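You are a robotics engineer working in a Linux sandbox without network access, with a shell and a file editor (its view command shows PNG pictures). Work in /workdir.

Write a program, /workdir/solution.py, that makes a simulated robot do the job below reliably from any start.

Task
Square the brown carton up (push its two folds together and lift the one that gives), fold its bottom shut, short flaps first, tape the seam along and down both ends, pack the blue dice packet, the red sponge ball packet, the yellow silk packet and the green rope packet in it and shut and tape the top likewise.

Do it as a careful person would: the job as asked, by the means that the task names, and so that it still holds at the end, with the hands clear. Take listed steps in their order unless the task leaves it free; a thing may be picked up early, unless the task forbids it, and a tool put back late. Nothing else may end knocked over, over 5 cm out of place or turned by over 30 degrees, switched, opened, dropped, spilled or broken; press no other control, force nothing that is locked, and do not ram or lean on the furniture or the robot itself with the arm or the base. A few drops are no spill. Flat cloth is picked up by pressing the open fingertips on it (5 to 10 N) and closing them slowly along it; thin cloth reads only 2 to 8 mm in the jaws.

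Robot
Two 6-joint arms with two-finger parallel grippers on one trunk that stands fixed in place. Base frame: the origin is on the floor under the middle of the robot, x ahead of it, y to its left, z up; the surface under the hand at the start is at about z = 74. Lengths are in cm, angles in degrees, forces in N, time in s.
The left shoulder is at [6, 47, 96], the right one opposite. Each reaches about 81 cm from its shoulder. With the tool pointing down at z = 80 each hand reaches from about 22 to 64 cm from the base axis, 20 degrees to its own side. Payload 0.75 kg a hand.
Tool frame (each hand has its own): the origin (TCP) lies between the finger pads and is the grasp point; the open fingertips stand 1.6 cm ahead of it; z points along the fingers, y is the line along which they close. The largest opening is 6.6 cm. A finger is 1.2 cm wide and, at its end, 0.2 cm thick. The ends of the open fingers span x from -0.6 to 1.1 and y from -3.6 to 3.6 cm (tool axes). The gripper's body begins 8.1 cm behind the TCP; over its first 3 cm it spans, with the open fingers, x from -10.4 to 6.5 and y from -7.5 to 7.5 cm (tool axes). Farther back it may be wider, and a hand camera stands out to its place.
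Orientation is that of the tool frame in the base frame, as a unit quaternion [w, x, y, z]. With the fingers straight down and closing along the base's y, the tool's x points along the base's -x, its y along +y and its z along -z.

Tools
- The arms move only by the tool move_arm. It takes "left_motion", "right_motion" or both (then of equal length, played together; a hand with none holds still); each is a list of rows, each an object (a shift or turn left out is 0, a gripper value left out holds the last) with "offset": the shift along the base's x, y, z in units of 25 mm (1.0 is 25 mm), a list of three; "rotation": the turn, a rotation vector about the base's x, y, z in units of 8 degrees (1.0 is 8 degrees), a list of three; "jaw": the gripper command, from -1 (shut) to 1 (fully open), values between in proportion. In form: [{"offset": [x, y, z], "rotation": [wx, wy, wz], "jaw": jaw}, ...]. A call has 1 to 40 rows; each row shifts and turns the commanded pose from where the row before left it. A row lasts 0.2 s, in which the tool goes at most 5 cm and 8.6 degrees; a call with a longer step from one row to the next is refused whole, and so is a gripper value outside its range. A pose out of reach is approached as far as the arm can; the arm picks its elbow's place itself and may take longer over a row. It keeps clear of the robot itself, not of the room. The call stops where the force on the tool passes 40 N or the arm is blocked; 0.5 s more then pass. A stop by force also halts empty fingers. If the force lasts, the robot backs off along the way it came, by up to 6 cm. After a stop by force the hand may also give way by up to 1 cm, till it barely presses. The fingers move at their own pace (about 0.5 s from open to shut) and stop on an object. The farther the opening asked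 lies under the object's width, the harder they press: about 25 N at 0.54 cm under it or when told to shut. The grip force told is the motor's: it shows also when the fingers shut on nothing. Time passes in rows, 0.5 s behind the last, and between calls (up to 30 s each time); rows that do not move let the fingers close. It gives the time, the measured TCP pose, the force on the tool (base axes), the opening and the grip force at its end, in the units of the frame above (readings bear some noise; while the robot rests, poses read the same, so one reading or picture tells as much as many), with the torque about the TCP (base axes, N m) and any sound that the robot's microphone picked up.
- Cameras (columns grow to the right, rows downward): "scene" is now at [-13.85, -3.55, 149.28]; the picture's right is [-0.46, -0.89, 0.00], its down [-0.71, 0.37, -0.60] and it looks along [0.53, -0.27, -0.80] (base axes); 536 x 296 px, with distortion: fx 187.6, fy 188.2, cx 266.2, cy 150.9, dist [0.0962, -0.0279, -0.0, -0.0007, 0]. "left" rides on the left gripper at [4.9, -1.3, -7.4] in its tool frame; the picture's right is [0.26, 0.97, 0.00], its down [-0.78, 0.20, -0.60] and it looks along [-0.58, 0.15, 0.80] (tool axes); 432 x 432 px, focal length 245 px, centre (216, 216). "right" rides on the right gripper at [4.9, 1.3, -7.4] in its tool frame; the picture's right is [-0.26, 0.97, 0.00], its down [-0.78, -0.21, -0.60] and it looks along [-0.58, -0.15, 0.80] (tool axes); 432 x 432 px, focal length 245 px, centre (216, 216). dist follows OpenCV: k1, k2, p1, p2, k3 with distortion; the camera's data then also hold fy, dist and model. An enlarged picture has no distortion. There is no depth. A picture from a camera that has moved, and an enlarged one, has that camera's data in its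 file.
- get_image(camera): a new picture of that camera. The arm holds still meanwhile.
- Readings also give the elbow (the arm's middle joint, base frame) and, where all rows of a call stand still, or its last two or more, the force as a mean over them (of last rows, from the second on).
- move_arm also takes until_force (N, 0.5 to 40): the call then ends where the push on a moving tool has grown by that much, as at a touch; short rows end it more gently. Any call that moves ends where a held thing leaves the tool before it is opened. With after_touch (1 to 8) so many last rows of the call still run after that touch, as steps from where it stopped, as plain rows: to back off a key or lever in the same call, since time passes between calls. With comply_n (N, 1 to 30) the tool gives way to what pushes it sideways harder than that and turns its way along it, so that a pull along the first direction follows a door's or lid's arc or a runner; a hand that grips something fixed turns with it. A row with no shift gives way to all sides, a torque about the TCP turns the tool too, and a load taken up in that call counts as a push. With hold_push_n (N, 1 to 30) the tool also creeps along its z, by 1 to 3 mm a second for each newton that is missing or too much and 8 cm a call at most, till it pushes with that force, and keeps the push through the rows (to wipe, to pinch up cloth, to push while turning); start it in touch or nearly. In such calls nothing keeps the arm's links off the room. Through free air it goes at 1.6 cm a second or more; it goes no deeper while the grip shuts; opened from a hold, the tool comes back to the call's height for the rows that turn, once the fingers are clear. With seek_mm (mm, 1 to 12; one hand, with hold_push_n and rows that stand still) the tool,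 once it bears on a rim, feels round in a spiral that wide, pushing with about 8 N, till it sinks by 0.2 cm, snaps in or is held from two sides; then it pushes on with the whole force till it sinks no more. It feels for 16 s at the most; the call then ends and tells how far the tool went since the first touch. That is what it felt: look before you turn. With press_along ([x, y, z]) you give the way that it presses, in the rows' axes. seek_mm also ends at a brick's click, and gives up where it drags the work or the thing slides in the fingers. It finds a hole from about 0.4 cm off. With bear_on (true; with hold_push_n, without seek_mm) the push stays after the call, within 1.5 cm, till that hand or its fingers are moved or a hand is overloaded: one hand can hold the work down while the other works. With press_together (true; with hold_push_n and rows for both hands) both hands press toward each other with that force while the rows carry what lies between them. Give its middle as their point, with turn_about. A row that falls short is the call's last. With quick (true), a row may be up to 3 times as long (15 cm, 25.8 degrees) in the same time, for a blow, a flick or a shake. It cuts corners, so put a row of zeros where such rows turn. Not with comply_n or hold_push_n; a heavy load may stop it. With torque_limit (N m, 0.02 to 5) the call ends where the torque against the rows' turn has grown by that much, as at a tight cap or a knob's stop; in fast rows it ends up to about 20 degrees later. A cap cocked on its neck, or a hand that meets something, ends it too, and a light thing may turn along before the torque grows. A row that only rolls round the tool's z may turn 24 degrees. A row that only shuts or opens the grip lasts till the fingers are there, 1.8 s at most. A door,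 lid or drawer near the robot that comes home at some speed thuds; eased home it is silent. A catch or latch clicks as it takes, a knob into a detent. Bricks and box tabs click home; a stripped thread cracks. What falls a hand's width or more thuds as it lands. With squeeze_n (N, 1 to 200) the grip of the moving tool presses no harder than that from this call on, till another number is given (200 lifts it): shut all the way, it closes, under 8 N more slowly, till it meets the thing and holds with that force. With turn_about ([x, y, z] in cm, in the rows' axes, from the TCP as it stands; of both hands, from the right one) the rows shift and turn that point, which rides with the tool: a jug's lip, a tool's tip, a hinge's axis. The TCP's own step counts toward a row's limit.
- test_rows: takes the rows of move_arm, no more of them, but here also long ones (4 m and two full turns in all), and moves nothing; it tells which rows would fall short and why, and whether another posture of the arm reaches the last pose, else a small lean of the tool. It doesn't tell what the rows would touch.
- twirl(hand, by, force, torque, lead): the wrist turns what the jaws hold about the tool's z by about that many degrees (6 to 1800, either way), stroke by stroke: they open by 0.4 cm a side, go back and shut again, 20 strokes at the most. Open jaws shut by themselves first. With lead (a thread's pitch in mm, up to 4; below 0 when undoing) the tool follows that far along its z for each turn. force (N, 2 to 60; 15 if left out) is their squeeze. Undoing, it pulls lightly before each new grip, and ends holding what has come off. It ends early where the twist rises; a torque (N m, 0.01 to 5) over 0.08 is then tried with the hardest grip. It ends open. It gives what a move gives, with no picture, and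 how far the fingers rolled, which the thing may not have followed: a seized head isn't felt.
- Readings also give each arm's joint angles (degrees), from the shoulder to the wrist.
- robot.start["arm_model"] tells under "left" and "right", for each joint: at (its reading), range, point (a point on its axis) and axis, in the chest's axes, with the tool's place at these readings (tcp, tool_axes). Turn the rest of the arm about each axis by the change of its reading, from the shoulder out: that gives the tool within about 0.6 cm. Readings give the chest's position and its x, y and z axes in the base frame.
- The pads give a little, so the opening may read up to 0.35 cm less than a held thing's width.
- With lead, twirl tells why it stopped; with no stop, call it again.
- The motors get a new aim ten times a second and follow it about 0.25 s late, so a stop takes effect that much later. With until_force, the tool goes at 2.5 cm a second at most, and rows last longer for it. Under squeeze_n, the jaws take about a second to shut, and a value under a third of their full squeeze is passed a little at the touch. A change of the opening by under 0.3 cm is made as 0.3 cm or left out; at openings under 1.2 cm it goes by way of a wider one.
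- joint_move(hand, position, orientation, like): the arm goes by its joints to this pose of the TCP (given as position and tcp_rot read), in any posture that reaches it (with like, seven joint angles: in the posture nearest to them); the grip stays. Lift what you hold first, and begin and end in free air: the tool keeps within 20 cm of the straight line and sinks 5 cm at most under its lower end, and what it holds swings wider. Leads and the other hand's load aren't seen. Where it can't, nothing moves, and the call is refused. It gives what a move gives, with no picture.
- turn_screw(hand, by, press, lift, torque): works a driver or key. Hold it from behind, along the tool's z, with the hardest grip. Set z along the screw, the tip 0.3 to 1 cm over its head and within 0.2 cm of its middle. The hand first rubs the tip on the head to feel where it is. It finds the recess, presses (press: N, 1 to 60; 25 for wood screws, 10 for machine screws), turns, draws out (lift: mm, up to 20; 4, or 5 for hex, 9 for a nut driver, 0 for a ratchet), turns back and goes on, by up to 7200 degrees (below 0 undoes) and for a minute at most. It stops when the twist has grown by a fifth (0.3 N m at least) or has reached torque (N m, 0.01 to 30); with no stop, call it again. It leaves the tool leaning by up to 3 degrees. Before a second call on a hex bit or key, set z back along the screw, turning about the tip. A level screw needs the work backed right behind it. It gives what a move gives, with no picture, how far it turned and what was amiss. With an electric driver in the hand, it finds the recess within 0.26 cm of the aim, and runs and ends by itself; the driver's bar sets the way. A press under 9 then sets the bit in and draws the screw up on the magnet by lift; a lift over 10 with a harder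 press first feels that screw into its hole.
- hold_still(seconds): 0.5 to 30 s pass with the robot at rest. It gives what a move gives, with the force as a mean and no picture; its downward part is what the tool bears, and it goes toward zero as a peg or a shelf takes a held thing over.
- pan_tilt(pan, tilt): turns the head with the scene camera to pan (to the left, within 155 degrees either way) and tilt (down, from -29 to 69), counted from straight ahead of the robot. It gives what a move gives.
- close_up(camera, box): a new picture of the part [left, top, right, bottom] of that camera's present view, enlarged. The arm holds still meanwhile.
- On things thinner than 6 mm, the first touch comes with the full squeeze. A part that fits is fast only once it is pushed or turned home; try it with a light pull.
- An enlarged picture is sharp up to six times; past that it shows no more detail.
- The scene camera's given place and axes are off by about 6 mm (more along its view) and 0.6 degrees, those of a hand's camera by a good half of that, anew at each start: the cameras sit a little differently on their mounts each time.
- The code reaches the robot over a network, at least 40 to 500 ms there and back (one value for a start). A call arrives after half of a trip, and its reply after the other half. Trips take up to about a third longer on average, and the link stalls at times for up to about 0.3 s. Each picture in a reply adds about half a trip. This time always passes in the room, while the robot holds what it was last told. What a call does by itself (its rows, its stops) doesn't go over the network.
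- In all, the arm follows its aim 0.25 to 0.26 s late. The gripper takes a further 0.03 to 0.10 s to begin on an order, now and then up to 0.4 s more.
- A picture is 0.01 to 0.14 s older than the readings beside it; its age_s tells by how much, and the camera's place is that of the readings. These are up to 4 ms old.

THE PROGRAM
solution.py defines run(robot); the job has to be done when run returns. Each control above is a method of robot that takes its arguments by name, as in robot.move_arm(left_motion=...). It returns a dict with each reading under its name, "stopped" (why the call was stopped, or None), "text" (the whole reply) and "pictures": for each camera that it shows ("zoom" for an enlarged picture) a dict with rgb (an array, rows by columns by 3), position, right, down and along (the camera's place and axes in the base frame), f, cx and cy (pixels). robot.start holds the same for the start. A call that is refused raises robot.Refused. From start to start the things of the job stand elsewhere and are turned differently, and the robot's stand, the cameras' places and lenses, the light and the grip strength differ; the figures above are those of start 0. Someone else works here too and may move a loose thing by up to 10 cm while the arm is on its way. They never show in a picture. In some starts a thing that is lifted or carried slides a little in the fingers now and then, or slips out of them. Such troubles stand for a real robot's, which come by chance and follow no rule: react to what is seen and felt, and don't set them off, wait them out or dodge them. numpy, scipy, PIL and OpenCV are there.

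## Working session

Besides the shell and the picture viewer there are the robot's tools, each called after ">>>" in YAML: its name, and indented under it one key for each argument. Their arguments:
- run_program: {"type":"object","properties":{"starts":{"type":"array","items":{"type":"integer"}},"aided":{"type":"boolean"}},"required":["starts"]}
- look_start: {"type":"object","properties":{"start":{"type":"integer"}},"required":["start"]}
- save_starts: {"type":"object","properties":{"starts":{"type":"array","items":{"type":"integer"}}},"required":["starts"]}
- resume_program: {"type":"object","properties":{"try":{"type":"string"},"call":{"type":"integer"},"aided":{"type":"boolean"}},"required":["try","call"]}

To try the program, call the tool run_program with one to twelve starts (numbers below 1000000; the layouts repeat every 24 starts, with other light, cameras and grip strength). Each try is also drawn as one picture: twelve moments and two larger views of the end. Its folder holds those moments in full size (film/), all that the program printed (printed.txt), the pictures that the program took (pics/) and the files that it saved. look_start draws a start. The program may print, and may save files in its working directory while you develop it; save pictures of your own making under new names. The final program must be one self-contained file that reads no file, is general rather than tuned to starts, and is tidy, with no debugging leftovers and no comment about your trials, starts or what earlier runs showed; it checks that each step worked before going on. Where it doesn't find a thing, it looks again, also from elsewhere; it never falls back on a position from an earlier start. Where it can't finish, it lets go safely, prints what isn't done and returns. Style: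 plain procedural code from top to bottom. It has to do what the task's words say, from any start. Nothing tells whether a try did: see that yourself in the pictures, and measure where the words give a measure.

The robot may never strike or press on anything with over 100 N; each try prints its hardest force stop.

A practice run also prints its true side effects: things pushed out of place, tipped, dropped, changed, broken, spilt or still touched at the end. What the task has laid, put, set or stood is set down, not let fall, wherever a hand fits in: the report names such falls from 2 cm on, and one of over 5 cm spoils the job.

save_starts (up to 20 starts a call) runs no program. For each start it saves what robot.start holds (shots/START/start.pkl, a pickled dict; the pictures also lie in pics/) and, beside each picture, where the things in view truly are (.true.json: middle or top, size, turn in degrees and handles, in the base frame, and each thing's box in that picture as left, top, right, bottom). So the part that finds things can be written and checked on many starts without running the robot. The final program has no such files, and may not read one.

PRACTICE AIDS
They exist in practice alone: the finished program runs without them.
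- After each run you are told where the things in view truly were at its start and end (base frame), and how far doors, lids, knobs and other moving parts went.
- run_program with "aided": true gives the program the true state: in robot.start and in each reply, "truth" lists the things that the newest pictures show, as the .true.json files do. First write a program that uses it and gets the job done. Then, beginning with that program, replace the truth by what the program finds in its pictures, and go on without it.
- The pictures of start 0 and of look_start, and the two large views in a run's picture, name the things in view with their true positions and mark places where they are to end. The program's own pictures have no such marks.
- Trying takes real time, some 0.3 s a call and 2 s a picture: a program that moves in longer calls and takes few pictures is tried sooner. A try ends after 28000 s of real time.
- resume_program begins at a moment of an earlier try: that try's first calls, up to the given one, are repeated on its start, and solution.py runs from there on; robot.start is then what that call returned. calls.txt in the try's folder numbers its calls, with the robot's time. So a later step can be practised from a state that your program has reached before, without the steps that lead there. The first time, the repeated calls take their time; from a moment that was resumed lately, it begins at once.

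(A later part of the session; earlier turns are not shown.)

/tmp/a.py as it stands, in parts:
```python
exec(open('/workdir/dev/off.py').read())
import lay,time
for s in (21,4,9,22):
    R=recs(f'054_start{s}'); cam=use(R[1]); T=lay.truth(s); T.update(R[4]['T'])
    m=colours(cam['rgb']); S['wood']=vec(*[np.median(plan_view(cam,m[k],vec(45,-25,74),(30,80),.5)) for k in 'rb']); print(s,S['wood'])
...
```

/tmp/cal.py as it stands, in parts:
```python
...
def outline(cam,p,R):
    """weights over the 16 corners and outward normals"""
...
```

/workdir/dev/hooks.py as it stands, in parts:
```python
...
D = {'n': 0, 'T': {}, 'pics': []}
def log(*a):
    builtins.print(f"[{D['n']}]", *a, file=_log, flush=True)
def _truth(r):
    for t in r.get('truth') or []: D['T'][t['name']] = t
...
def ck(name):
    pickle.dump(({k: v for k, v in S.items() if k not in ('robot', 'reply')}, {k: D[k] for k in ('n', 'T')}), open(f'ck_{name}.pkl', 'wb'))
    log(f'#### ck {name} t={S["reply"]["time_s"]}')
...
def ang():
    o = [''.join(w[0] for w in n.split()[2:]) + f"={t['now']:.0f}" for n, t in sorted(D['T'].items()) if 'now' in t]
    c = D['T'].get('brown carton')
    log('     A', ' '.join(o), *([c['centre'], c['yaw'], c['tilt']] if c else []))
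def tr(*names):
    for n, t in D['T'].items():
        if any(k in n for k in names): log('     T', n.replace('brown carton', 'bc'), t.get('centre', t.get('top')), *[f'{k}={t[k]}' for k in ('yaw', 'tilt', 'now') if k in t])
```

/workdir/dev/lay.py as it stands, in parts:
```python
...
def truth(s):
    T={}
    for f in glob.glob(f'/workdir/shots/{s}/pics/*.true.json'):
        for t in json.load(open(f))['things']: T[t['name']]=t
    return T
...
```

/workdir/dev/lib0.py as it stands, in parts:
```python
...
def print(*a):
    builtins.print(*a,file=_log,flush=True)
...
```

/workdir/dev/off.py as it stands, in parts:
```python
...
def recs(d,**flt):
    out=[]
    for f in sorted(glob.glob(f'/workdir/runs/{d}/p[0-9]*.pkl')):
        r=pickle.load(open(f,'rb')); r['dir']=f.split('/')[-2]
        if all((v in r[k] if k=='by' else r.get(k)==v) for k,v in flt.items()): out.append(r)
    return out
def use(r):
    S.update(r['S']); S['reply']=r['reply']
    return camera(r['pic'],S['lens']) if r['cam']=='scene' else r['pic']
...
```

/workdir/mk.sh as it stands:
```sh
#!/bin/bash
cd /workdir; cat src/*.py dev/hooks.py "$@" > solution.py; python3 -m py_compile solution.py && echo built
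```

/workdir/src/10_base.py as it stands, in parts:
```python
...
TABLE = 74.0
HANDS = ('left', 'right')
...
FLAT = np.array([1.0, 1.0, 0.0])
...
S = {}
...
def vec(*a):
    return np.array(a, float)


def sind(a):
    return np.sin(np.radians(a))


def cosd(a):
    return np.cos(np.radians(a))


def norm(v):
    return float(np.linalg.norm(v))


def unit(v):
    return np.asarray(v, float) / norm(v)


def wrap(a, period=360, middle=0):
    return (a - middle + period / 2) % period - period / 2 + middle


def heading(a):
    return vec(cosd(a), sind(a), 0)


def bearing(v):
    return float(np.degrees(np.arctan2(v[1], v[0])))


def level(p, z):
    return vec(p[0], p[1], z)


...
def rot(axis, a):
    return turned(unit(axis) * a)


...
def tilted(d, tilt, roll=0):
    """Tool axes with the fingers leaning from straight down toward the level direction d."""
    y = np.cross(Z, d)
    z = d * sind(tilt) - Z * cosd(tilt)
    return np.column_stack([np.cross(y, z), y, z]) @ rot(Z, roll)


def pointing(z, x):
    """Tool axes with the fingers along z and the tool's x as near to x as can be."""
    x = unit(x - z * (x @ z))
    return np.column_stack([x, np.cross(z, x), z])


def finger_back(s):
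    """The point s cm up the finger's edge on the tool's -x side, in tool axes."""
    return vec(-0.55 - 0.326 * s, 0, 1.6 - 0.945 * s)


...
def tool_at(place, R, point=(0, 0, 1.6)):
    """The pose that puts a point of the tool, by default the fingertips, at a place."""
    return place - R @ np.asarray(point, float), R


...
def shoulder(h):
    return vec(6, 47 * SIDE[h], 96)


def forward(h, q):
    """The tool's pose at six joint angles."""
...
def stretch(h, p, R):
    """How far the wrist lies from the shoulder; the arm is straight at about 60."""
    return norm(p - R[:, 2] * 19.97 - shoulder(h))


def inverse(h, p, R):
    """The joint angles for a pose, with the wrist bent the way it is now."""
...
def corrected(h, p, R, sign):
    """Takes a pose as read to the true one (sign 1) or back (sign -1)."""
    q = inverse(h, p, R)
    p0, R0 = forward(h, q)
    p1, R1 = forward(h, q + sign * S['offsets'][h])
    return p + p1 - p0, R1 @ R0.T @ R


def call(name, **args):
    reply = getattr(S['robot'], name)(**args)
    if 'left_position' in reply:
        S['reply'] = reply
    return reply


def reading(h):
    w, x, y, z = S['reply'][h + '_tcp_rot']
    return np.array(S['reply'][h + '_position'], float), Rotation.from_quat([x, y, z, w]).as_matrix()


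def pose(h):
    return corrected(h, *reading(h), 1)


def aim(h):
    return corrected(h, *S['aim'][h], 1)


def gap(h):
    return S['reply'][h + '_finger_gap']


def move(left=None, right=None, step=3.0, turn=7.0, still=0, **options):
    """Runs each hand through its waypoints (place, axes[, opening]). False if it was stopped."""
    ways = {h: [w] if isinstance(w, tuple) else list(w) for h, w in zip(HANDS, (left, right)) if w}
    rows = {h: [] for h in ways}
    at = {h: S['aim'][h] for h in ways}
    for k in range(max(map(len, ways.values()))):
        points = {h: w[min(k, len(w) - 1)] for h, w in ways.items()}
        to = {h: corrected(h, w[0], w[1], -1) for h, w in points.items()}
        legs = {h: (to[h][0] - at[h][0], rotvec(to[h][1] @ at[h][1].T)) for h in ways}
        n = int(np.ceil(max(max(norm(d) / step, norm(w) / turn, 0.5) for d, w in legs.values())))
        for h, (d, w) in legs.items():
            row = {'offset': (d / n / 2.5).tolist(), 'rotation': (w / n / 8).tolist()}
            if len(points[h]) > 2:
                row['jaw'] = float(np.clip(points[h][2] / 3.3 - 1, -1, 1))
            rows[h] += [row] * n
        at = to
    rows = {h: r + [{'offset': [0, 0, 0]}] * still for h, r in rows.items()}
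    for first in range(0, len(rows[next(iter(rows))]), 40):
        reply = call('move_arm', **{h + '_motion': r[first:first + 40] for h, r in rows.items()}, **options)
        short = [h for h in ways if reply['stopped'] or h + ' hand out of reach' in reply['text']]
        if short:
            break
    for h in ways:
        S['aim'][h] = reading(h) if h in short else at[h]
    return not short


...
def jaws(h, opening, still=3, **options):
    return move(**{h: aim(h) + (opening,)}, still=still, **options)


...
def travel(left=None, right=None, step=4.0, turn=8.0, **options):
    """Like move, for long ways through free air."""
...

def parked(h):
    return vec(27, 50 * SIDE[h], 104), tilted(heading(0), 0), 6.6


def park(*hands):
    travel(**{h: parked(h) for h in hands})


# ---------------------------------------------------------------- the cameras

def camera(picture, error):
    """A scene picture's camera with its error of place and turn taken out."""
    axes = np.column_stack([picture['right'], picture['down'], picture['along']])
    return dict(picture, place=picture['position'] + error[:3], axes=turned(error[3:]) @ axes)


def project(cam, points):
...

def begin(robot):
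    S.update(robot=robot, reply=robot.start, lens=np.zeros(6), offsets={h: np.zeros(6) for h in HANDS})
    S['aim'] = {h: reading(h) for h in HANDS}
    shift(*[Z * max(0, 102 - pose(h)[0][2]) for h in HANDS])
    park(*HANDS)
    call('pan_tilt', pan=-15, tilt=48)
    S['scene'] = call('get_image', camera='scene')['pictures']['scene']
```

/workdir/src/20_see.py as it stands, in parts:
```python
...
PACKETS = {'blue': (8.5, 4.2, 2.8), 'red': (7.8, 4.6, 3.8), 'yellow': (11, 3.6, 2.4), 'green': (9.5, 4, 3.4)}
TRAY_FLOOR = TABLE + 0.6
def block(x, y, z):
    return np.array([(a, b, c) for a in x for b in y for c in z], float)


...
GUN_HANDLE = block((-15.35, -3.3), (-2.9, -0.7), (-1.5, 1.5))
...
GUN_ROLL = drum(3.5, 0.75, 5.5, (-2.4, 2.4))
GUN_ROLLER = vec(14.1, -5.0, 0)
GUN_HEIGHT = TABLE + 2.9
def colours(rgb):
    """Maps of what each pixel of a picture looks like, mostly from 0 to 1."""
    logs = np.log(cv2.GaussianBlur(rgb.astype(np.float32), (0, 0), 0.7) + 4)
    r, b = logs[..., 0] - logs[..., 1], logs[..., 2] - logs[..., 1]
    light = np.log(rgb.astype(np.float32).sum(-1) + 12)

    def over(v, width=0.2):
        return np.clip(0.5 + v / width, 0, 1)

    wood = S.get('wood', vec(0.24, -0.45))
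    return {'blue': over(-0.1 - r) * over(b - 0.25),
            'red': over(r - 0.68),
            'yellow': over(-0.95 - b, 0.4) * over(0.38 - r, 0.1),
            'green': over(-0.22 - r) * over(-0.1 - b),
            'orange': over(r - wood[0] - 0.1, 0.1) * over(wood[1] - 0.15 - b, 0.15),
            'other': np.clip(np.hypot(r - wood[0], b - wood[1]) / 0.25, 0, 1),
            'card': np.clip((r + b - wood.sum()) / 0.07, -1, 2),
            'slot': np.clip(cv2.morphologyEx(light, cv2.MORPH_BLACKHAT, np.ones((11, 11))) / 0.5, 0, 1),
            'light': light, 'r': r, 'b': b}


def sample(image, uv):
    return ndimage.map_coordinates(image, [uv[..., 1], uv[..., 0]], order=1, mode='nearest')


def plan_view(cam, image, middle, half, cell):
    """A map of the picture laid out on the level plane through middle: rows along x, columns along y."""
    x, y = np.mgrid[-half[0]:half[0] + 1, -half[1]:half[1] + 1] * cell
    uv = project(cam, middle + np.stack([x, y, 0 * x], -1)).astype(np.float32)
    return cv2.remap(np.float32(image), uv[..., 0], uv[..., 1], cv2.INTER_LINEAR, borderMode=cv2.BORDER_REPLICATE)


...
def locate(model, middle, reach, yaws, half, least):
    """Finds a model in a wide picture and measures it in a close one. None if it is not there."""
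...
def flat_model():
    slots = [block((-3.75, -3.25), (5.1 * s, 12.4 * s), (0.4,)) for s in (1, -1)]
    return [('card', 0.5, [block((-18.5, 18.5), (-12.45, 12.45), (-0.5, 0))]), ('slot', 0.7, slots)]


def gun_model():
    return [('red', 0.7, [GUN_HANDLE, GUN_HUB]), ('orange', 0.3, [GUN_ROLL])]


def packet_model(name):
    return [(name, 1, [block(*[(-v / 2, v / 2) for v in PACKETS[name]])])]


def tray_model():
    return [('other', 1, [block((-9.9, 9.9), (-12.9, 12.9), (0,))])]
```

```bash
cd /workdir; cat > src/30_calibrate.py <<'EOF'


# ---------------------------------------------------------------- calibration

# The last 4 cm of an open finger in tool axes: four corners at its end and four farther up.
FINGER = np.vstack([block((-0.14, 0.85), (3.28, 3.47), (1.6,)), block((-1.63, 1.63), (3.71, 5.25), (-2.4,))])
FINGERS = np.vstack([FINGER, FINGER * vec(1, -1, 1)])

# Postures that show the fingers to the scene camera: x, y, z, heading, tilt and roll.
POSTURES = {
    'left': [(36, 20, 90, -90, 20, 0), (42, 20, 90, -60, 55, 90), (48, 20, 90, -120, 55, 180),
             (48, 20, 86, -120, 20, 0), (30, 20, 90, -90, 40, -90), (30, -10, 90, -120, 55, -90),
             (30, -10, 90, -90, 55, 0), (42, -10, 90, -90, 55, 0)],
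    'right': [(30, -45, 90, 150, 20, 180), (42, -45, 90, 60, 55, 135), (30, -45, 90, 90, 20, 0),
              (30, -15, 90, 150, 20, 45), (30, -5, 90, 90, 55, 90), (30, -5, 86, 90, 40, 0),
              (48, -15, 86, 120, 20, 0), (48, -5, 90, 90, 55, -45)]}

# The usual size of six joint offsets for each arm, and of the camera's shift and turn.
USUAL_ERRORS = np.r_[[1.3, 0.9, 0.9, 3, 1.7, 2.5] * 2, [0.45] * 3, [0.4] * 3]


def sight(h):
    """A close picture of an open hand, with the readings that go with it."""
    p, R = reading(h)
    q = inverse(h, p, R)
    cam = look_at(p + R[:, 2], 10)
    light = cv2.GaussianBlur(cam['rgb'].max(2) + 12.0, (0, 0), 0.8)
    return {'hand': h, 'joints': q, 'rest': p - forward(h, q)[0], 'cam': cam, 'light': light}


def seen_at(view, errors, points):
    """Where points of the tool would show in a sight, given all the errors."""
    first = 6 * HANDS.index(view['hand'])
    p, R = forward(view['hand'], view['joints'] + errors[first:first + 6])
    return project(camera(view['cam'], errors[12:]), p + view['rest'] + points @ R.T)


def finger_outline(view, errors):
    """Points of the tool along the outline of its fingertips, and the outward direction at each."""
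    points, normals = [], []
    for finger in np.split(FINGERS, 2):
        uv = seen_at(view, errors, finger)
        hull = cv2.convexHull(uv.astype(np.float32), returnPoints=False).ravel()
        for a, b in zip(hull, np.roll(hull, -1)):
            d = uv[b] - uv[a]
            if min(a, b) < 4 and norm(d) > 2:
                out = unit([d[1], -d[0]])
                n = max(2, int(norm(d) / 3))
                points += [finger[a] + (finger[b] - finger[a]) * (k + 0.5) / n for k in range(n)]
                normals += [out * np.sign(out @ (uv[a] - uv.mean(0)))] * n
    return np.array(points), np.array(normals)


def fingers_roughly(view, errors, reach):
    """Slides the outline over the picture till it is dark inside and light outside."""
    points, normals = finger_outline(view, errors)
    steps = np.arange(-reach, reach + 1, 2.0)
    shifts = np.stack(np.meshgrid(steps, steps), -1).reshape(-1, 1, 2)
    uv = seen_at(view, errors, points) + shifts
    contrast = np.log(sample(view['light'], uv + 2.5 * normals) / sample(view['light'], uv - 2 * normals))
    shift = shifts[np.clip(contrast, -0.3, 0.4).mean(1).argmax(), 0]
    points = np.array([points.mean(0)] * 2)
    return points, np.eye(2), seen_at(view, errors, points) + shift


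def fingers_exactly(view, errors, reach):
    """The step from dark to light that lies next to each point of the outline."""
    points, normals = finger_outline(view, errors)
    uv = seen_at(view, errors, points)
    k = np.arange(-reach, reach + 0.1, 0.25)[:, None, None]
    rise = sample(view['light'], uv + (k + 1) * normals) - sample(view['light'], uv + (k - 1) * normals)
    rise *= np.exp(-(k[..., 0] / reach) ** 2 / 2) / sample(view['light'], uv - 3 * normals)
    best = rise.argmax(0)
    clear = (rise.max(0) > 0.15) & (best > 0) & (best < len(k) - 1)
    return points[clear], normals[clear], (uv + k[best, 0] * normals)[clear]


def fit_errors(views):
    """The joint offsets and camera error that explain the sights, and the usual miss in pixels."""
    errors = np.zeros(18)
    for measure, reach in ((fingers_roughly, 50), (fingers_roughly, 16), (fingers_exactly, 5),
                           (fingers_exactly, 3), (fingers_exactly, 2.5)):
        found = [measure(view, errors, reach) for view in views]

        def misses(x):
            return np.concatenate([((seen_at(view, x, points) - uv) * normals).sum(1)
                                   for view, (points, normals, uv) in zip(views, found)])

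        def cost(x):
            e = misses(x)
            return np.r_[0.3 * e / (1 + (e / 2) ** 2) ** 0.25, x / USUAL_ERRORS]

        errors = least_squares(cost, errors, loss='soft_l1', max_nfev=25).x
    return errors, np.median(np.abs(misses(errors)))


def calibrate():
    """Finds how far the arms' readings and the scene camera are off, from pictures of the fingers."""
    views = []
    for moved in (vec(0, 0, 0), vec(3, -3, 2)):
        for h in HANDS:
            for x, y, z, a, tilt, roll in POSTURES[h]:
                place, R = vec(x, y, z) + moved, tilted(heading(a), tilt, roll)
                travel(**{h: (place + Z * 4, R, 6.6)})
                move(**{h: (place, R)}, still=2)
                views.append(sight(h))
            shift(**{h: Z * 8})
            park(h)
        errors, miss = fit_errors(views)
        if miss < 0.6:
            break
    S.update(offsets={'left': errors[:6], 'right': errors[6:12]}, lens=errors[12:])
EOF
python3 - <<'EOF'
import re
p='/workdir/src/20_see.py'; s=open(p).read()
s=s.replace("""            'other': np.clip(np.hypot(r - wood[0], b - wood[1]) / 0.25, 0, 1),
            'card': np.clip((r + b - wood.sum()) / 0.07, -1, 2),
""","""            'other': np.clip(unlike / 0.25, 0, 1),
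            'card': np.clip((r + b - wood.sum()) / 0.07, -1, 2) * over(0.2 - unlike, 0.1),
""").replace("""    return {'blue'""","""    unlike = np.hypot(r - wood[0], b - wood[1])
    return {'blue'""")
s=s.replace("""    return [('card', 0.5, [block((-18.5, 18.5), (-12.45, 12.45), (-0.5, 0))]), ('slot', 0.7, slots)]""",
"""    crease = block((-3.75, -3.25), (-4.5, 4.5), (0.4,))
    sheet = block((-18.5, 18.5), (-12.45, 12.45), (-0.5, 0))
    return [('card', 0.6, [sheet]), ('slot', 0.5, slots), ('slot', -0.3, [crease])]""")
open(p,'w').write(s)
s=open('/tmp/a.py').read()
s=s.replace("R=recs(f'054_start{s}'); cam=use(R[1]);","""R=recs(f'054_start{s}'); x=offcal(R); print(x[0],x[1])
    for r in R: r['S']['lens']=x[0][12:]
    cam=use(R[1]);""")
open('/tmp/a.py','w').write(s)
open('/workdir/dev/off.py','a').write('''
def offcal(R):
    global look_at
    keep=look_at; views=[]
    for r in R:
        h=r['tag'] if r['tag'] in HANDS else None
        if 'sight' in r['by']: h=min(HANDS,key=lambda h:abs(r['reply'][h+'_position'][2]-89))
        if h:
            cam=use(r); look_at=lambda *a:cam; views.append(sight(h))
    look_at=keep
    return fit_errors(views)
''')
EOF
time python3 /tmp/a.py
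```

```text
[-1.05 -0.07 -0.32  3.44  0.26  1.42  0.12 -0.51  0.15  0.44 -0.95  0.94 -0.73  0.12  0.06 -0.36 -0.02  0.06] 0.24181115360759425
21 [ 0.24 -0.37]
   flat [0.66 0.3 ] 0 0.49 0.62 0.61 0.4s 0.6s
   gun [0.7 0.4] 0 0.78 0.72 0.69 0.1s 0.2s
   blue [0.44 0.4 ] 2 0.59 0.58 0.53 0.0s 0.0s
   red [0.52 0.4 ] 3 0.69 0.71 0.68 0.0s 0.0s
   yellow [0.34 0.48] 0 0.65 0.55 0.58 0.0s 0.1s
   green [0.3 0.3] -2 0.72 0.59 0.59 0.0s 0.0s
   tray [0.88 0.6 ] 0 0.47 0.34 0.43 0.1s 0.1s
[-0.17 -0.19 -0.24  2.53  2.22  0.3   0.27 -0.36 -0.42  1.19 -0.98 -1.94 -0.27  0.35 -0.77 -0.08  0.25  1.03] 0.24395935267333277
4 [ 0.21 -0.36]
   flat [0.55 0.38] 1 0.67 0.59 0.55 0.4s 0.6s
   gun [1.08 0.6 ] 0 0.78 0.74 0.71 0.1s 0.2s
   blue [0.26 0.7 ] 1 0.78 0.81 0.82 0.0s 0.0s
   red [0.26 0.88] 7 0.69 0.62 0.51 0.0s 0.0s
   yellow [0.26 1.  ] 3 0.70 0.65 0.53 0.0s 0.0s
   green [0.12 0.8 ] 3 0.83 0.69 0.71 0.0s 0.0s
   tray [0.62 0.95] 1 0.49 0.42 0.45 0.1s 0.1s
[-0.84 -0.39  0.09  3.12  1.24  0.8  -0.07 -0.19 -0.51  0.95  1.34 -2.61 -0.7   0.22 -0.15  0.21 -0.86 -0.22] 0.2421058807660955
9 [ 0.21 -0.34]
   flat [0.  0.1] 0 0.64 0.64 0.62 0.4s 0.6s
   gun [0.48 0.2 ] -1 0.85 0.73 0.70 0.1s 0.2s
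   blue [-0.1  0.3] -1 0.70 0.56 0.55 0.0s 0.0s
   red [0.4  0.42] -1 0.69 0.56 0.52 0.0s 0.0s
   yellow [-0.16  0.16] 1 0.61 0.48 0.55 0.0s 0.0s
   green [0.1 0.3] 1 0.84 0.85 0.83 0.0s 0.0s
   tray [53.66  4.1 ] -77 0.61 0.49 0.51 0.1s 0.1s
[-0.6   0.8   0.01  2.76  1.7  -0.87 -1.17  0.37 -0.38  4.08  1.32 -2.49  0.57  0.58  0.53 -0.48 -0.27  0.1 ] 0.254480027022486
22 [ 0.27 -0.4 ]
   flat [-0.24  0.38] 0 0.63 0.63 0.58 0.4s 0.6s
   gun [-0.32  0.68] 0 0.82 0.75 0.71 0.1s 0.2s
   blue [-1.02  0.6 ] 0 0.57 0.58 0.47 0.0s 0.0s
   red [-0.88  0.42] 1 0.66 0.65 0.64 0.0s 0.0s
   yellow [-0.84  0.5 ] -4 0.63 0.59 0.52 0.0s 0.0s
   green [-0.96  0.18] 1 0.77 0.67 0.63 0.0s 0.0s
   tray [0.78 0.39] 0 0.57 0.38 0.32 0.1s 0.1s
real	0m9.727s
user	0m11.252s
sys	0m0.355s
```

```bash
cd /workdir; cat > /tmp/b.py <<'EOF'
exec(open('/workdir/dev/off.py').read())
import lay
for s in range(24):
    T=lay.truth(s); o=[]
    for n in PACKETS:
        t=[v for k,v in T.items() if k.startswith(n) and 'packet' in k]
        if not t: o.append(n+'?'); continue
        t=t[0]; P=vec(*t['centre']); a=wrap(t['yaw'],180,bearing(P-shoulder('left'))); best=None
        for mis in (0,8,15):
            for lean in (0,8,15):
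                for tl in range(15,61,5):
                    sg=np.sign(bearing(P-shoulder('left'))-a); d=heading(a+sg*mis); R=rot(d,sg*lean)@tilted(d,tl)
                    c=tl/30+(mis/8)**1.5+(lean/6)**1.5; st=stretch('left',P,R); c+=max(0,st-56)**2/2
                    if best is None or c<best[0]: best=(c,tl,mis,lean,round(st,1))
        if best[1]>30 or best[2] or best[3]: o.append(f"{n} {P[:2]} {a:.0f} {best[1:]}")
    if o: print(s,*o,sep=' | ')
EOF
python3 /tmp/b.py
```

```text
5 | green [60.  18.6] -99 (20, 0, 8, 56.6)
7 | blue [58.5 12.1] -88 (45, 0, 0, 56.3)
9 | blue [61.9  8.3] -74 (60, 0, 0, 56.6) | red [56.8  1.5] -79 (55, 0, 0, 56.6)
10 | yellow [59.1  5.4] -92 (60, 8, 0, 57.7) | green [65.6  9. ] -97 (55, 15, 15, 59.4)
11 | blue [61.8 18.2] -100 (35, 8, 8, 56.8)
12 | green [59.1 10.1] -90 (45, 8, 0, 56.3)
14 | yellow [55.  12.8] -103 (35, 0, 0, 56.6) | green [62.  15.1] -108 (25, 8, 15, 57.6)
```

```bash
cd /workdir; python3 - <<'EOF'
p='src/10_base.py'; s=open(p).read()
s=s.replace('''S = {}

''','''S = {}


class Trouble(Exception):
    """A step that did not work and that trying again did not mend."""

''',1)
s=s.replace('''        to = {h: corrected(h, w[0], w[1], -1) for h, w in points.items()}
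''','''        to = {h: in_reach(h, *corrected(h, w[0], w[1], -1)) for h, w in points.items()}
''')
s=s.replace('''def call(name, **args):''','''def in_reach(h, p, R):
    out = p - R[:, 2] * 19.97 - shoulder(h)
    return p - unit(out) * max(0, norm(out) - 60), R


def call(name, **args):''')
s=s.replace('''def parked(h):''','''def follow(left=None, right=None, point=(0, 0, 0), mask=1, gain=0.7, cap=4.0, **options):
    """Takes waypoints one call at a time, and adds to each what a point of the tool has lagged so far."""
    ways = {h: w for h, w in zip(HANDS, (left, right)) if w}
    lag = {h: np.zeros(3) for h in ways}
    for points in zip(*ways.values()):
        if not move(**{h: (w[0] + lag[h],) + w[1:] for h, w in zip(ways, points)}, **options):
            return False
        for h, w in zip(ways, points):
            p, R = pose(h)
            lag[h] = lag[h] + gain * mask * (w[0] - p + (w[1] - R) @ point)
            lag[h] *= min(1, cap / max(norm(lag[h]), 1e-6))
    return True


def come_down(height=4.0, point=(0, 0, 0), **goals):
    """Lowers hands onto their poses from above, all in one direction so that friction stays the same."""
    ways = {h: [(g[0] + Z * height * k,) + g[1:] for k in (1, 0.5, 0.15, 0)] for h, g in goals.items()}
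    return follow(**ways, point=point, gain=0.8, step=1.2, still=1)


def raised(goal, height):
    return (goal[0] + Z * height,) + goal[1:]


def relax(*hands):
    """Takes the push out of hands that bear on something."""
    move(**{h: pose(h) for h in hands}, step=1)


def touch_down(h, depth, force):
    """Lowers a hand till it meets something. Friction can stop it early, so it has to stop twice in one place."""
    goal, last = raised(aim(h), -depth), None
    for _ in range(7):
        if move(**{h: goal}, step=0.4, until_force=force):
            return False
        if last is not None and norm(pose(h)[0] - last) < 0.15:
            break
        last = pose(h)[0]
    return True


def parked(h):''')
s=s.replace('''def park(*hands):
    travel(**{h: parked(h) for h in hands})''','''def park(*hands):
    """Takes empty hands up and out of the camera's view."""
    up = {h: Z * (103 - pose(h)[0][2]) for h in hands if pose(h)[0][2] < 100}
    if up:
        shift(**up)
    travel(**{h: parked(h) for h in hands})''')
i=s.index('def begin(robot)'); s=s[:i].rstrip()+'\n'
open(p,'w').write(s)
p='src/30_calibrate.py'; s=open(p).read()
s=s.replace("            shift(**{h: Z * 8})\n","")
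open(p,'w').write(s)
EOF
cat >> src/20_see.py <<'EOF'


def find_flat():
    """The middle of the flat carton and the heading from its left fold to its right one."""
    return locate(flat_model(), vec(45, -18, TABLE + 0.7), (18, 28), range(0, 360, 6), 19, 0.3)


def find_gun():
    return locate(gun_model(), vec(47, -42, GUN_HEIGHT), (22, 28), range(0, 360, 10), 14, 0.4)


def find_packet(name, middle, reach, floor):
    """A packet's middle and the heading of its length."""
    middle = level(middle, floor + PACKETS[name][2] / 2)
    return locate(packet_model(name), middle, reach, range(0, 180, 12), 10, 0.3)


def find_table_edge(cam):
    """The x at which the table's top begins."""
    middle = vec(30, -20, TABLE)
    maps = colours(cam['rgb'])
    other, light = (np.median(plan_view(cam, maps[k], middle, (24, 40), 0.5), axis=1) for k in ('other', 'light'))
    off = np.flatnonzero((other > 0.7) | (light < np.median(light[-10:]) - 0.6))
    return middle[0] + 0.5 * (off[-1] - 23) if len(off) else middle[0] - 12
EOF
cat > src/50_flat.py <<'EOF'


# ---------------------------------------------------------------- making room

def outline(place, yaw, x, y):
    """Points round a level rectangle."""
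    corners = np.array([(x[0], y[0], 0), (x[1], y[0], 0), (x[1], y[1], 0), (x[0], y[1], 0)], float)
    sides = [np.linspace(a, b, 12, endpoint=False) for a, b in zip(corners, np.roll(corners, -1, 0))]
    return place + np.vstack(sides) @ rot(Z, yaw).T


def gun_points(place, yaw):
    return place + np.vstack([GUN_ROLL, GUN_HANDLE, GUN_ROLLER, GUN_ROLLER / 2]) @ rot(Z, yaw).T


def clearance(points, place, yaw, half):
    """How far the nearest point lies outside a level rectangle; below 0 inside it."""
    over = np.abs((points - place) @ rot(Z, yaw))[:, :2] - half
    return (np.linalg.norm(np.maximum(over, 0), axis=1) + np.minimum(over.max(1), 0)).min()


def survey():
    """Finds the table's edge, the packets, the tray and the gun."""
    cam = look_at(vec(45, -15, TABLE), 34)
    maps = colours(cam['rgb'])
    S['wood'] = vec(*[np.median(plan_view(cam, maps[k], vec(45, -25, TABLE), (30, 80), 0.5)) for k in 'rb'])
    S['edge'] = find_table_edge(cam)
    S['gun'] = S['gun home'] = insist('the tape gun', find_gun)
    S['packets'] = {name: insist(f'the {name} packet', find_packet, name, vec(46, 10, 0), (24, 26), TRAY_FLOOR)
                    for name in PACKETS}
    middle = level(np.mean([place for place, _ in S['packets'].values()], 0), TRAY_FLOOR)
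    yaw = S['packets']['yellow'][1] + np.arange(-18, 19, 6)
    S['tray'] = outline(*insist('the tray', locate, tray_model(), middle, 5, yaw, 16, 0.1), (-10.5, 10.5), (-13.5, 13.5))


def insist(what, find, *args):
    """Looks for a thing, and once more with the hands out of the way."""
    found = find(*args)
    if found is None:
        park(*[h for h in HANDS if h not in S['busy']])
        found = find(*args)
    if found is None:
        raise Trouble(f'I cannot find {what}')
    return found


def slide_gun(goal, goal_yaw):
    """Slides the tape gun over the table by its handle."""
    for _ in range(3):
        place, yaw = S['gun'] = insist('the tape gun', find_gun)
        if norm(place - goal) < 1.5 and abs(wrap(yaw - goal_yaw)) < 8:
            return

        def grip(t):
            a = yaw + wrap(goal_yaw - yaw) * t
            return place + (goal - place) * t + rot(Z, a) @ vec(-7, -1.8, 0), tilted(heading(a), 0)

        travel(right=raised(grip(0), 12) + (6.0,))
        come_down(6, right=grip(0))
        jaws('right', 0, 4)
        if gap('right') > 1:
            follow(right=[grip(t) for t in (0.3, 0.6, 0.9, 1, 1)], mask=FLAT, step=1)
        jaws('right', 6)
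        relax('right')
        park('right')
    S['gun'] = insist('the tape gun', find_gun)


def make_room():
    """Slides the gun to the right where the carton needs its place or the wrist could not take it."""
    place, yaw = S['gun']
    place = vec(np.clip(place[0], 42, 56), min(place[1], S['tray'][:, 1].min() - 52), place[2])
    S['gun rest'] = place, bearing(place - shoulder('right')) + 22
    if norm(place - S['gun'][0]) > 2 or not -8 < wrap(yaw - S['gun rest'][1]) < 25:
        slide_gun(*S['gun rest'])
    S['gun rest'] = S['gun']


# ---------------------------------------------------------------- squaring the carton up

FLAT_HALF = vec(18.6, 12.5)


def fold_finger(u, tilt):
    """Axes of the shut left hand as a stop for the left fold: the mount is turned out of the way."""
    return pointing(u * sind(tilt) - Z * cosd(tilt), np.cross(u, Z))


def flat_penalty(place, yaw, things):
    """How badly a flat carton at this place suits the hands that square it up; 0 is good."""
    u = heading(yaw)
    fold = level(place - u * 18.6, TABLE)
    packets = np.vstack([outline(p, a, (-PACKETS[n][0] / 2, PACKETS[n][0] / 2), (-2, 2))
                         for n, (p, a) in S['packets'].items()])
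    corners = outline(place, yaw, (-18.6, 18.6), (-12.5, 12.5))[:, 0]
    faults = [1.0 - clearance(things, place, yaw, FLAT_HALF),
              -clearance(things, place, yaw, (21.5, 4.5)),
              -clearance(packets, fold, yaw, (7.5, 4)),
              -clearance(gun_points(*S['gun']), place + u * 8, yaw, (15.5, 13)),
              stretch('left', *tool_at(fold, fold_finger(u, 32))) - 57,
              S['edge'] - 3 - corners.min(), corners.max() - S['edge'] - 40,
              (abs(wrap(yaw + 88)) - 18) / 5]
    return np.maximum(faults, 0).sum()


def place_flat():
    """Slides and turns the flat carton under the open fingertips to where both hands reach its folds."""
    for attempt in range(5):
        place, yaw = insist('the flat carton', find_flat)
        things = np.vstack([S['tray'], gun_points(*S['gun'])])
        goals = [(vec(x, y, place[2]), a) for x in np.arange(37, 48, 2) for y in np.arange(-36, -4, 1.0)
                 for a in range(-98, -65, 8)]
        costs = [np.mean([flat_penalty(p + vec(0, d, 0), a, things) for d in (-0.8, 0.8)])
                 + 0.01 * norm(p - place) + 0.01 * abs(a + 88) for p, a in goals]
        goal, goal_yaw = goals[np.argmin(costs)]
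        if attempt == 4 or flat_penalty(place, yaw, things) < flat_penalty(goal, goal_yaw, things) + 0.7:
            return place, yaw
        turn = np.clip(wrap(goal_yaw - yaw), -110, 110)
        way = []
        for t in np.linspace(0, 1, 4 + int(abs(turn) / 10 + norm(goal - place) / 4)):
            p, a = place + (goal - place) * t, yaw + turn * t
            if 0 < t < 1:
                p = max((p + vec(0, d, 0) for d in (0, -1, 1, -2, 2, -4, 4, -6, 6)),
                        key=lambda q: min(1.5, clearance(things, q, a, FLAT_HALF)))
            way.append((p, a))
        roll = wrap(yaw + turn / 2 + 90, 180, 20) - yaw - turn / 2
        way = [tool_at(level(p, TABLE + 0.3), tilted(heading(a + roll), 0)) for p, a in way]
        travel(right=raised(way[0], 9) + (6.6,))
        come_down(right=raised(way[0], 2))
        touch_down('right', 3.5, 12)
        push = pose('right')[0][2] - way[0][0][2] - 2.0
        follow(right=[raised(w, push) for w in way + way[-1:]], mask=FLAT, step=0.8, turn=3)
        relax('right')
        park('right')


def push_folds(place, yaw):
    """Pushes the two folds together, lifts the right one and bends the tube past square, as it springs back."""
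    u = heading(yaw)
    edge = vec(0, 0.2 * np.sign(fold_finger(u, 32)[:, 1] @ u), 1.6)
    left = tool_at(level(place - u * 19.9, TABLE + 0.4), fold_finger(u, 32), edge)
    right = tool_at(level(place + u * 20.0, TABLE + 0.3), tilted(-u, 0), finger_back(0))
    travel(left=raised(left, 12) + (0,), right=raised(right, 12) + (6.6,))
    come_down(left=raised(left, 1.5), right=raised(right, 1.5))
    touch_down('left', 3.5, 12)
    touch_down('right', 3.5, 20)
    (pl, Rl), (pr, Rr) = pose('left'), pose('right')
    stop = level(place - u * 17.3, (pl + Rl @ edge)[2] - 0.2)
    fold = level(place + u * 16.2, (pr + Rr @ finger_back(0))[2])

    def left_at(angle, slide, tilt=32, height=0):
        return tool_at(stop + u * (slide + height * cosd(angle) / sind(angle)) + Z * height, fold_finger(u, tilt), edge)

    def right_at(angle, slide, down, tilt):
        tip = fold + u * (15 * cosd(angle) - 15 + slide) + Z * (15 * sind(angle) - down)
        return tool_at(tip, tilted(-u, tilt), finger_back(0))

    move(left=left_at(90, 0), right=right_at(0, 0, 0, 0), step=0.5)
    move(left=left_at(13, 0), right=right_at(13, 0, 0.5, 0), step=0.4, still=6)
    move(left=left_at(28, 0), right=right_at(28, 0, 0.5, 0), step=0.5)
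    move(left=[left_at(45, 2.4), left_at(60, 5.2), left_at(76, 8, 34)], step=0.7,
         right=[right_at(45, 2.9, 1.0, -3), right_at(60, 6.0, 1.7, -8), right_at(76, 9, 2.7, -15)])
    move(left=[left_at(78, 8, 45, 3), left_at(85, 8, 58, 6), left_at(100, 8, 58, 6)], step=0.7, turn=3,
         right=[right_at(78, 9, 3.0, -18), right_at(85, 9, 3.3, -20), right_at(100, 9, 3.3, -20)])
    shift(left=Z * 3 - u * 7, step=1)
    shift(left=Z * 10 - u * 8)
    move(right=[right_at(a, 8 + ease, down, -20) for a, ease, down in (
        (112, 1.3, 3.0), (124, 1.6, 2.5), (136, 2, 2.1), (147, 2, 1.9), (130, 3.5, 1), (110, 4, 0.8), (90, 5, 0.5))],
        step=0.8)
    shift(right=u * 4 + Z * 8)
    park(*HANDS)
    return place + u * 0.5
EOF
cat > src/90_run.py <<'EOF'


# ---------------------------------------------------------------- the job

def begin(robot):
    S.update(robot=robot, reply=robot.start, lens=np.zeros(6), offsets={h: np.zeros(6) for h in HANDS}, busy=set())
    S['aim'] = {h: reading(h) for h in HANDS}
    park(*HANDS)
    call('pan_tilt', pan=-15, tilt=48)
    S['scene'] = call('get_image', camera='scene')['pictures']['scene']
EOF
cat >> dev/hooks.py <<'EOF'
_call0 = call
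def call(name, **args):
    old = {k: vec(*t['centre']) for k, t in D['T'].items() if 'centre' in t}
    r = _call0(name, **args)
    for t in r.get('truth') or []:
        n = t['name']
        if n in old and n in D.get('seen', ()) and ('packet' in n or n in ('brown carton', 'red tape gun', 'stock tray', 'carton leaflet')):
            d = norm(vec(*t['centre']) - old[n]); near = min(norm(pose(h)[0] - old[n]) for h in HANDS)
            held = n == 'brown carton' or gap('right') < 5 or gap('left') < 5
            if d > 1.0 and (not held or n in ('stock tray', 'carton leaflet')): log('  MOVED', n, old[n], t['centre'], f'hand {near:.0f}', [f.name for f in traceback.extract_stack()[-5:-1]])
    D['seen'] = [t['name'] for t in r.get('truth') or []]
    return r
def traced(name, after=None):
    f = globals()[name]
    def g(*a, **k):
        r = f(*a, **k)
        if after: after(r, *a, **k)
        else: log(name, r if r is not None else '')
        return r
    globals()[name] = g
def _cmp(name, r, t, period, fix=None):
    if r is None: log(name, 'NOT FOUND'); return
    if t is None: log(name, r[0], f'{r[1]:.0f}'); return
    c = vec(*t['centre']) + (fix(t) if fix else 0)
    log(name, r[0], f'{r[1]:.0f}', 'err', (r[0] - c)[:2], f"{wrap(r[1] - t['yaw'], period):.0f}")
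traced('find_flat', lambda r: _cmp('flat', r, D['T'].get('brown carton'), 360, lambda t: heading(t['yaw']) * 7.5))
traced('find_gun', lambda r: _cmp('gun', r, D['T'].get('red tape gun'), 360))
traced('find_packet', lambda r, n, *a: _cmp(n, r, ([t for k, t in D['T'].items() if k.startswith(n) and 'packet' in k] or [None])[0], 180))
traced('fit_errors', lambda r, v: log('cal', r[0], f'{r[1]:.2f}'))
traced('touch_down', lambda r, h, *a: log('touch', h, r, f'tip z {min((pose(h)[0] + FINGERS[[0,1,2,3,8,9,10,11]] * vec(1, gap(h) / 6.6 + .03, 1) @ pose(h)[1].T)[:, 2]):.2f}'))
def stage(name):
    D['stage'] = name; ck(name)
EOF
cat > dev/f2.py <<'EOF'
def run(robot):
    _truth(robot.start); begin(robot); calibrate(); stage('survey'); survey(); log('edge',S['edge'],'rim',S['tray'][:,1].min()); tr('tray')
    stage('room'); make_room(); stage('place'); p,y=place_flat(); stage('square'); M=push_folds(p,y)
    call('hold_still',seconds=3); look_at(level(M,81),22); ang(); stage('stand')
EOF
./mk.sh dev/f2.py
```

```text
built
```

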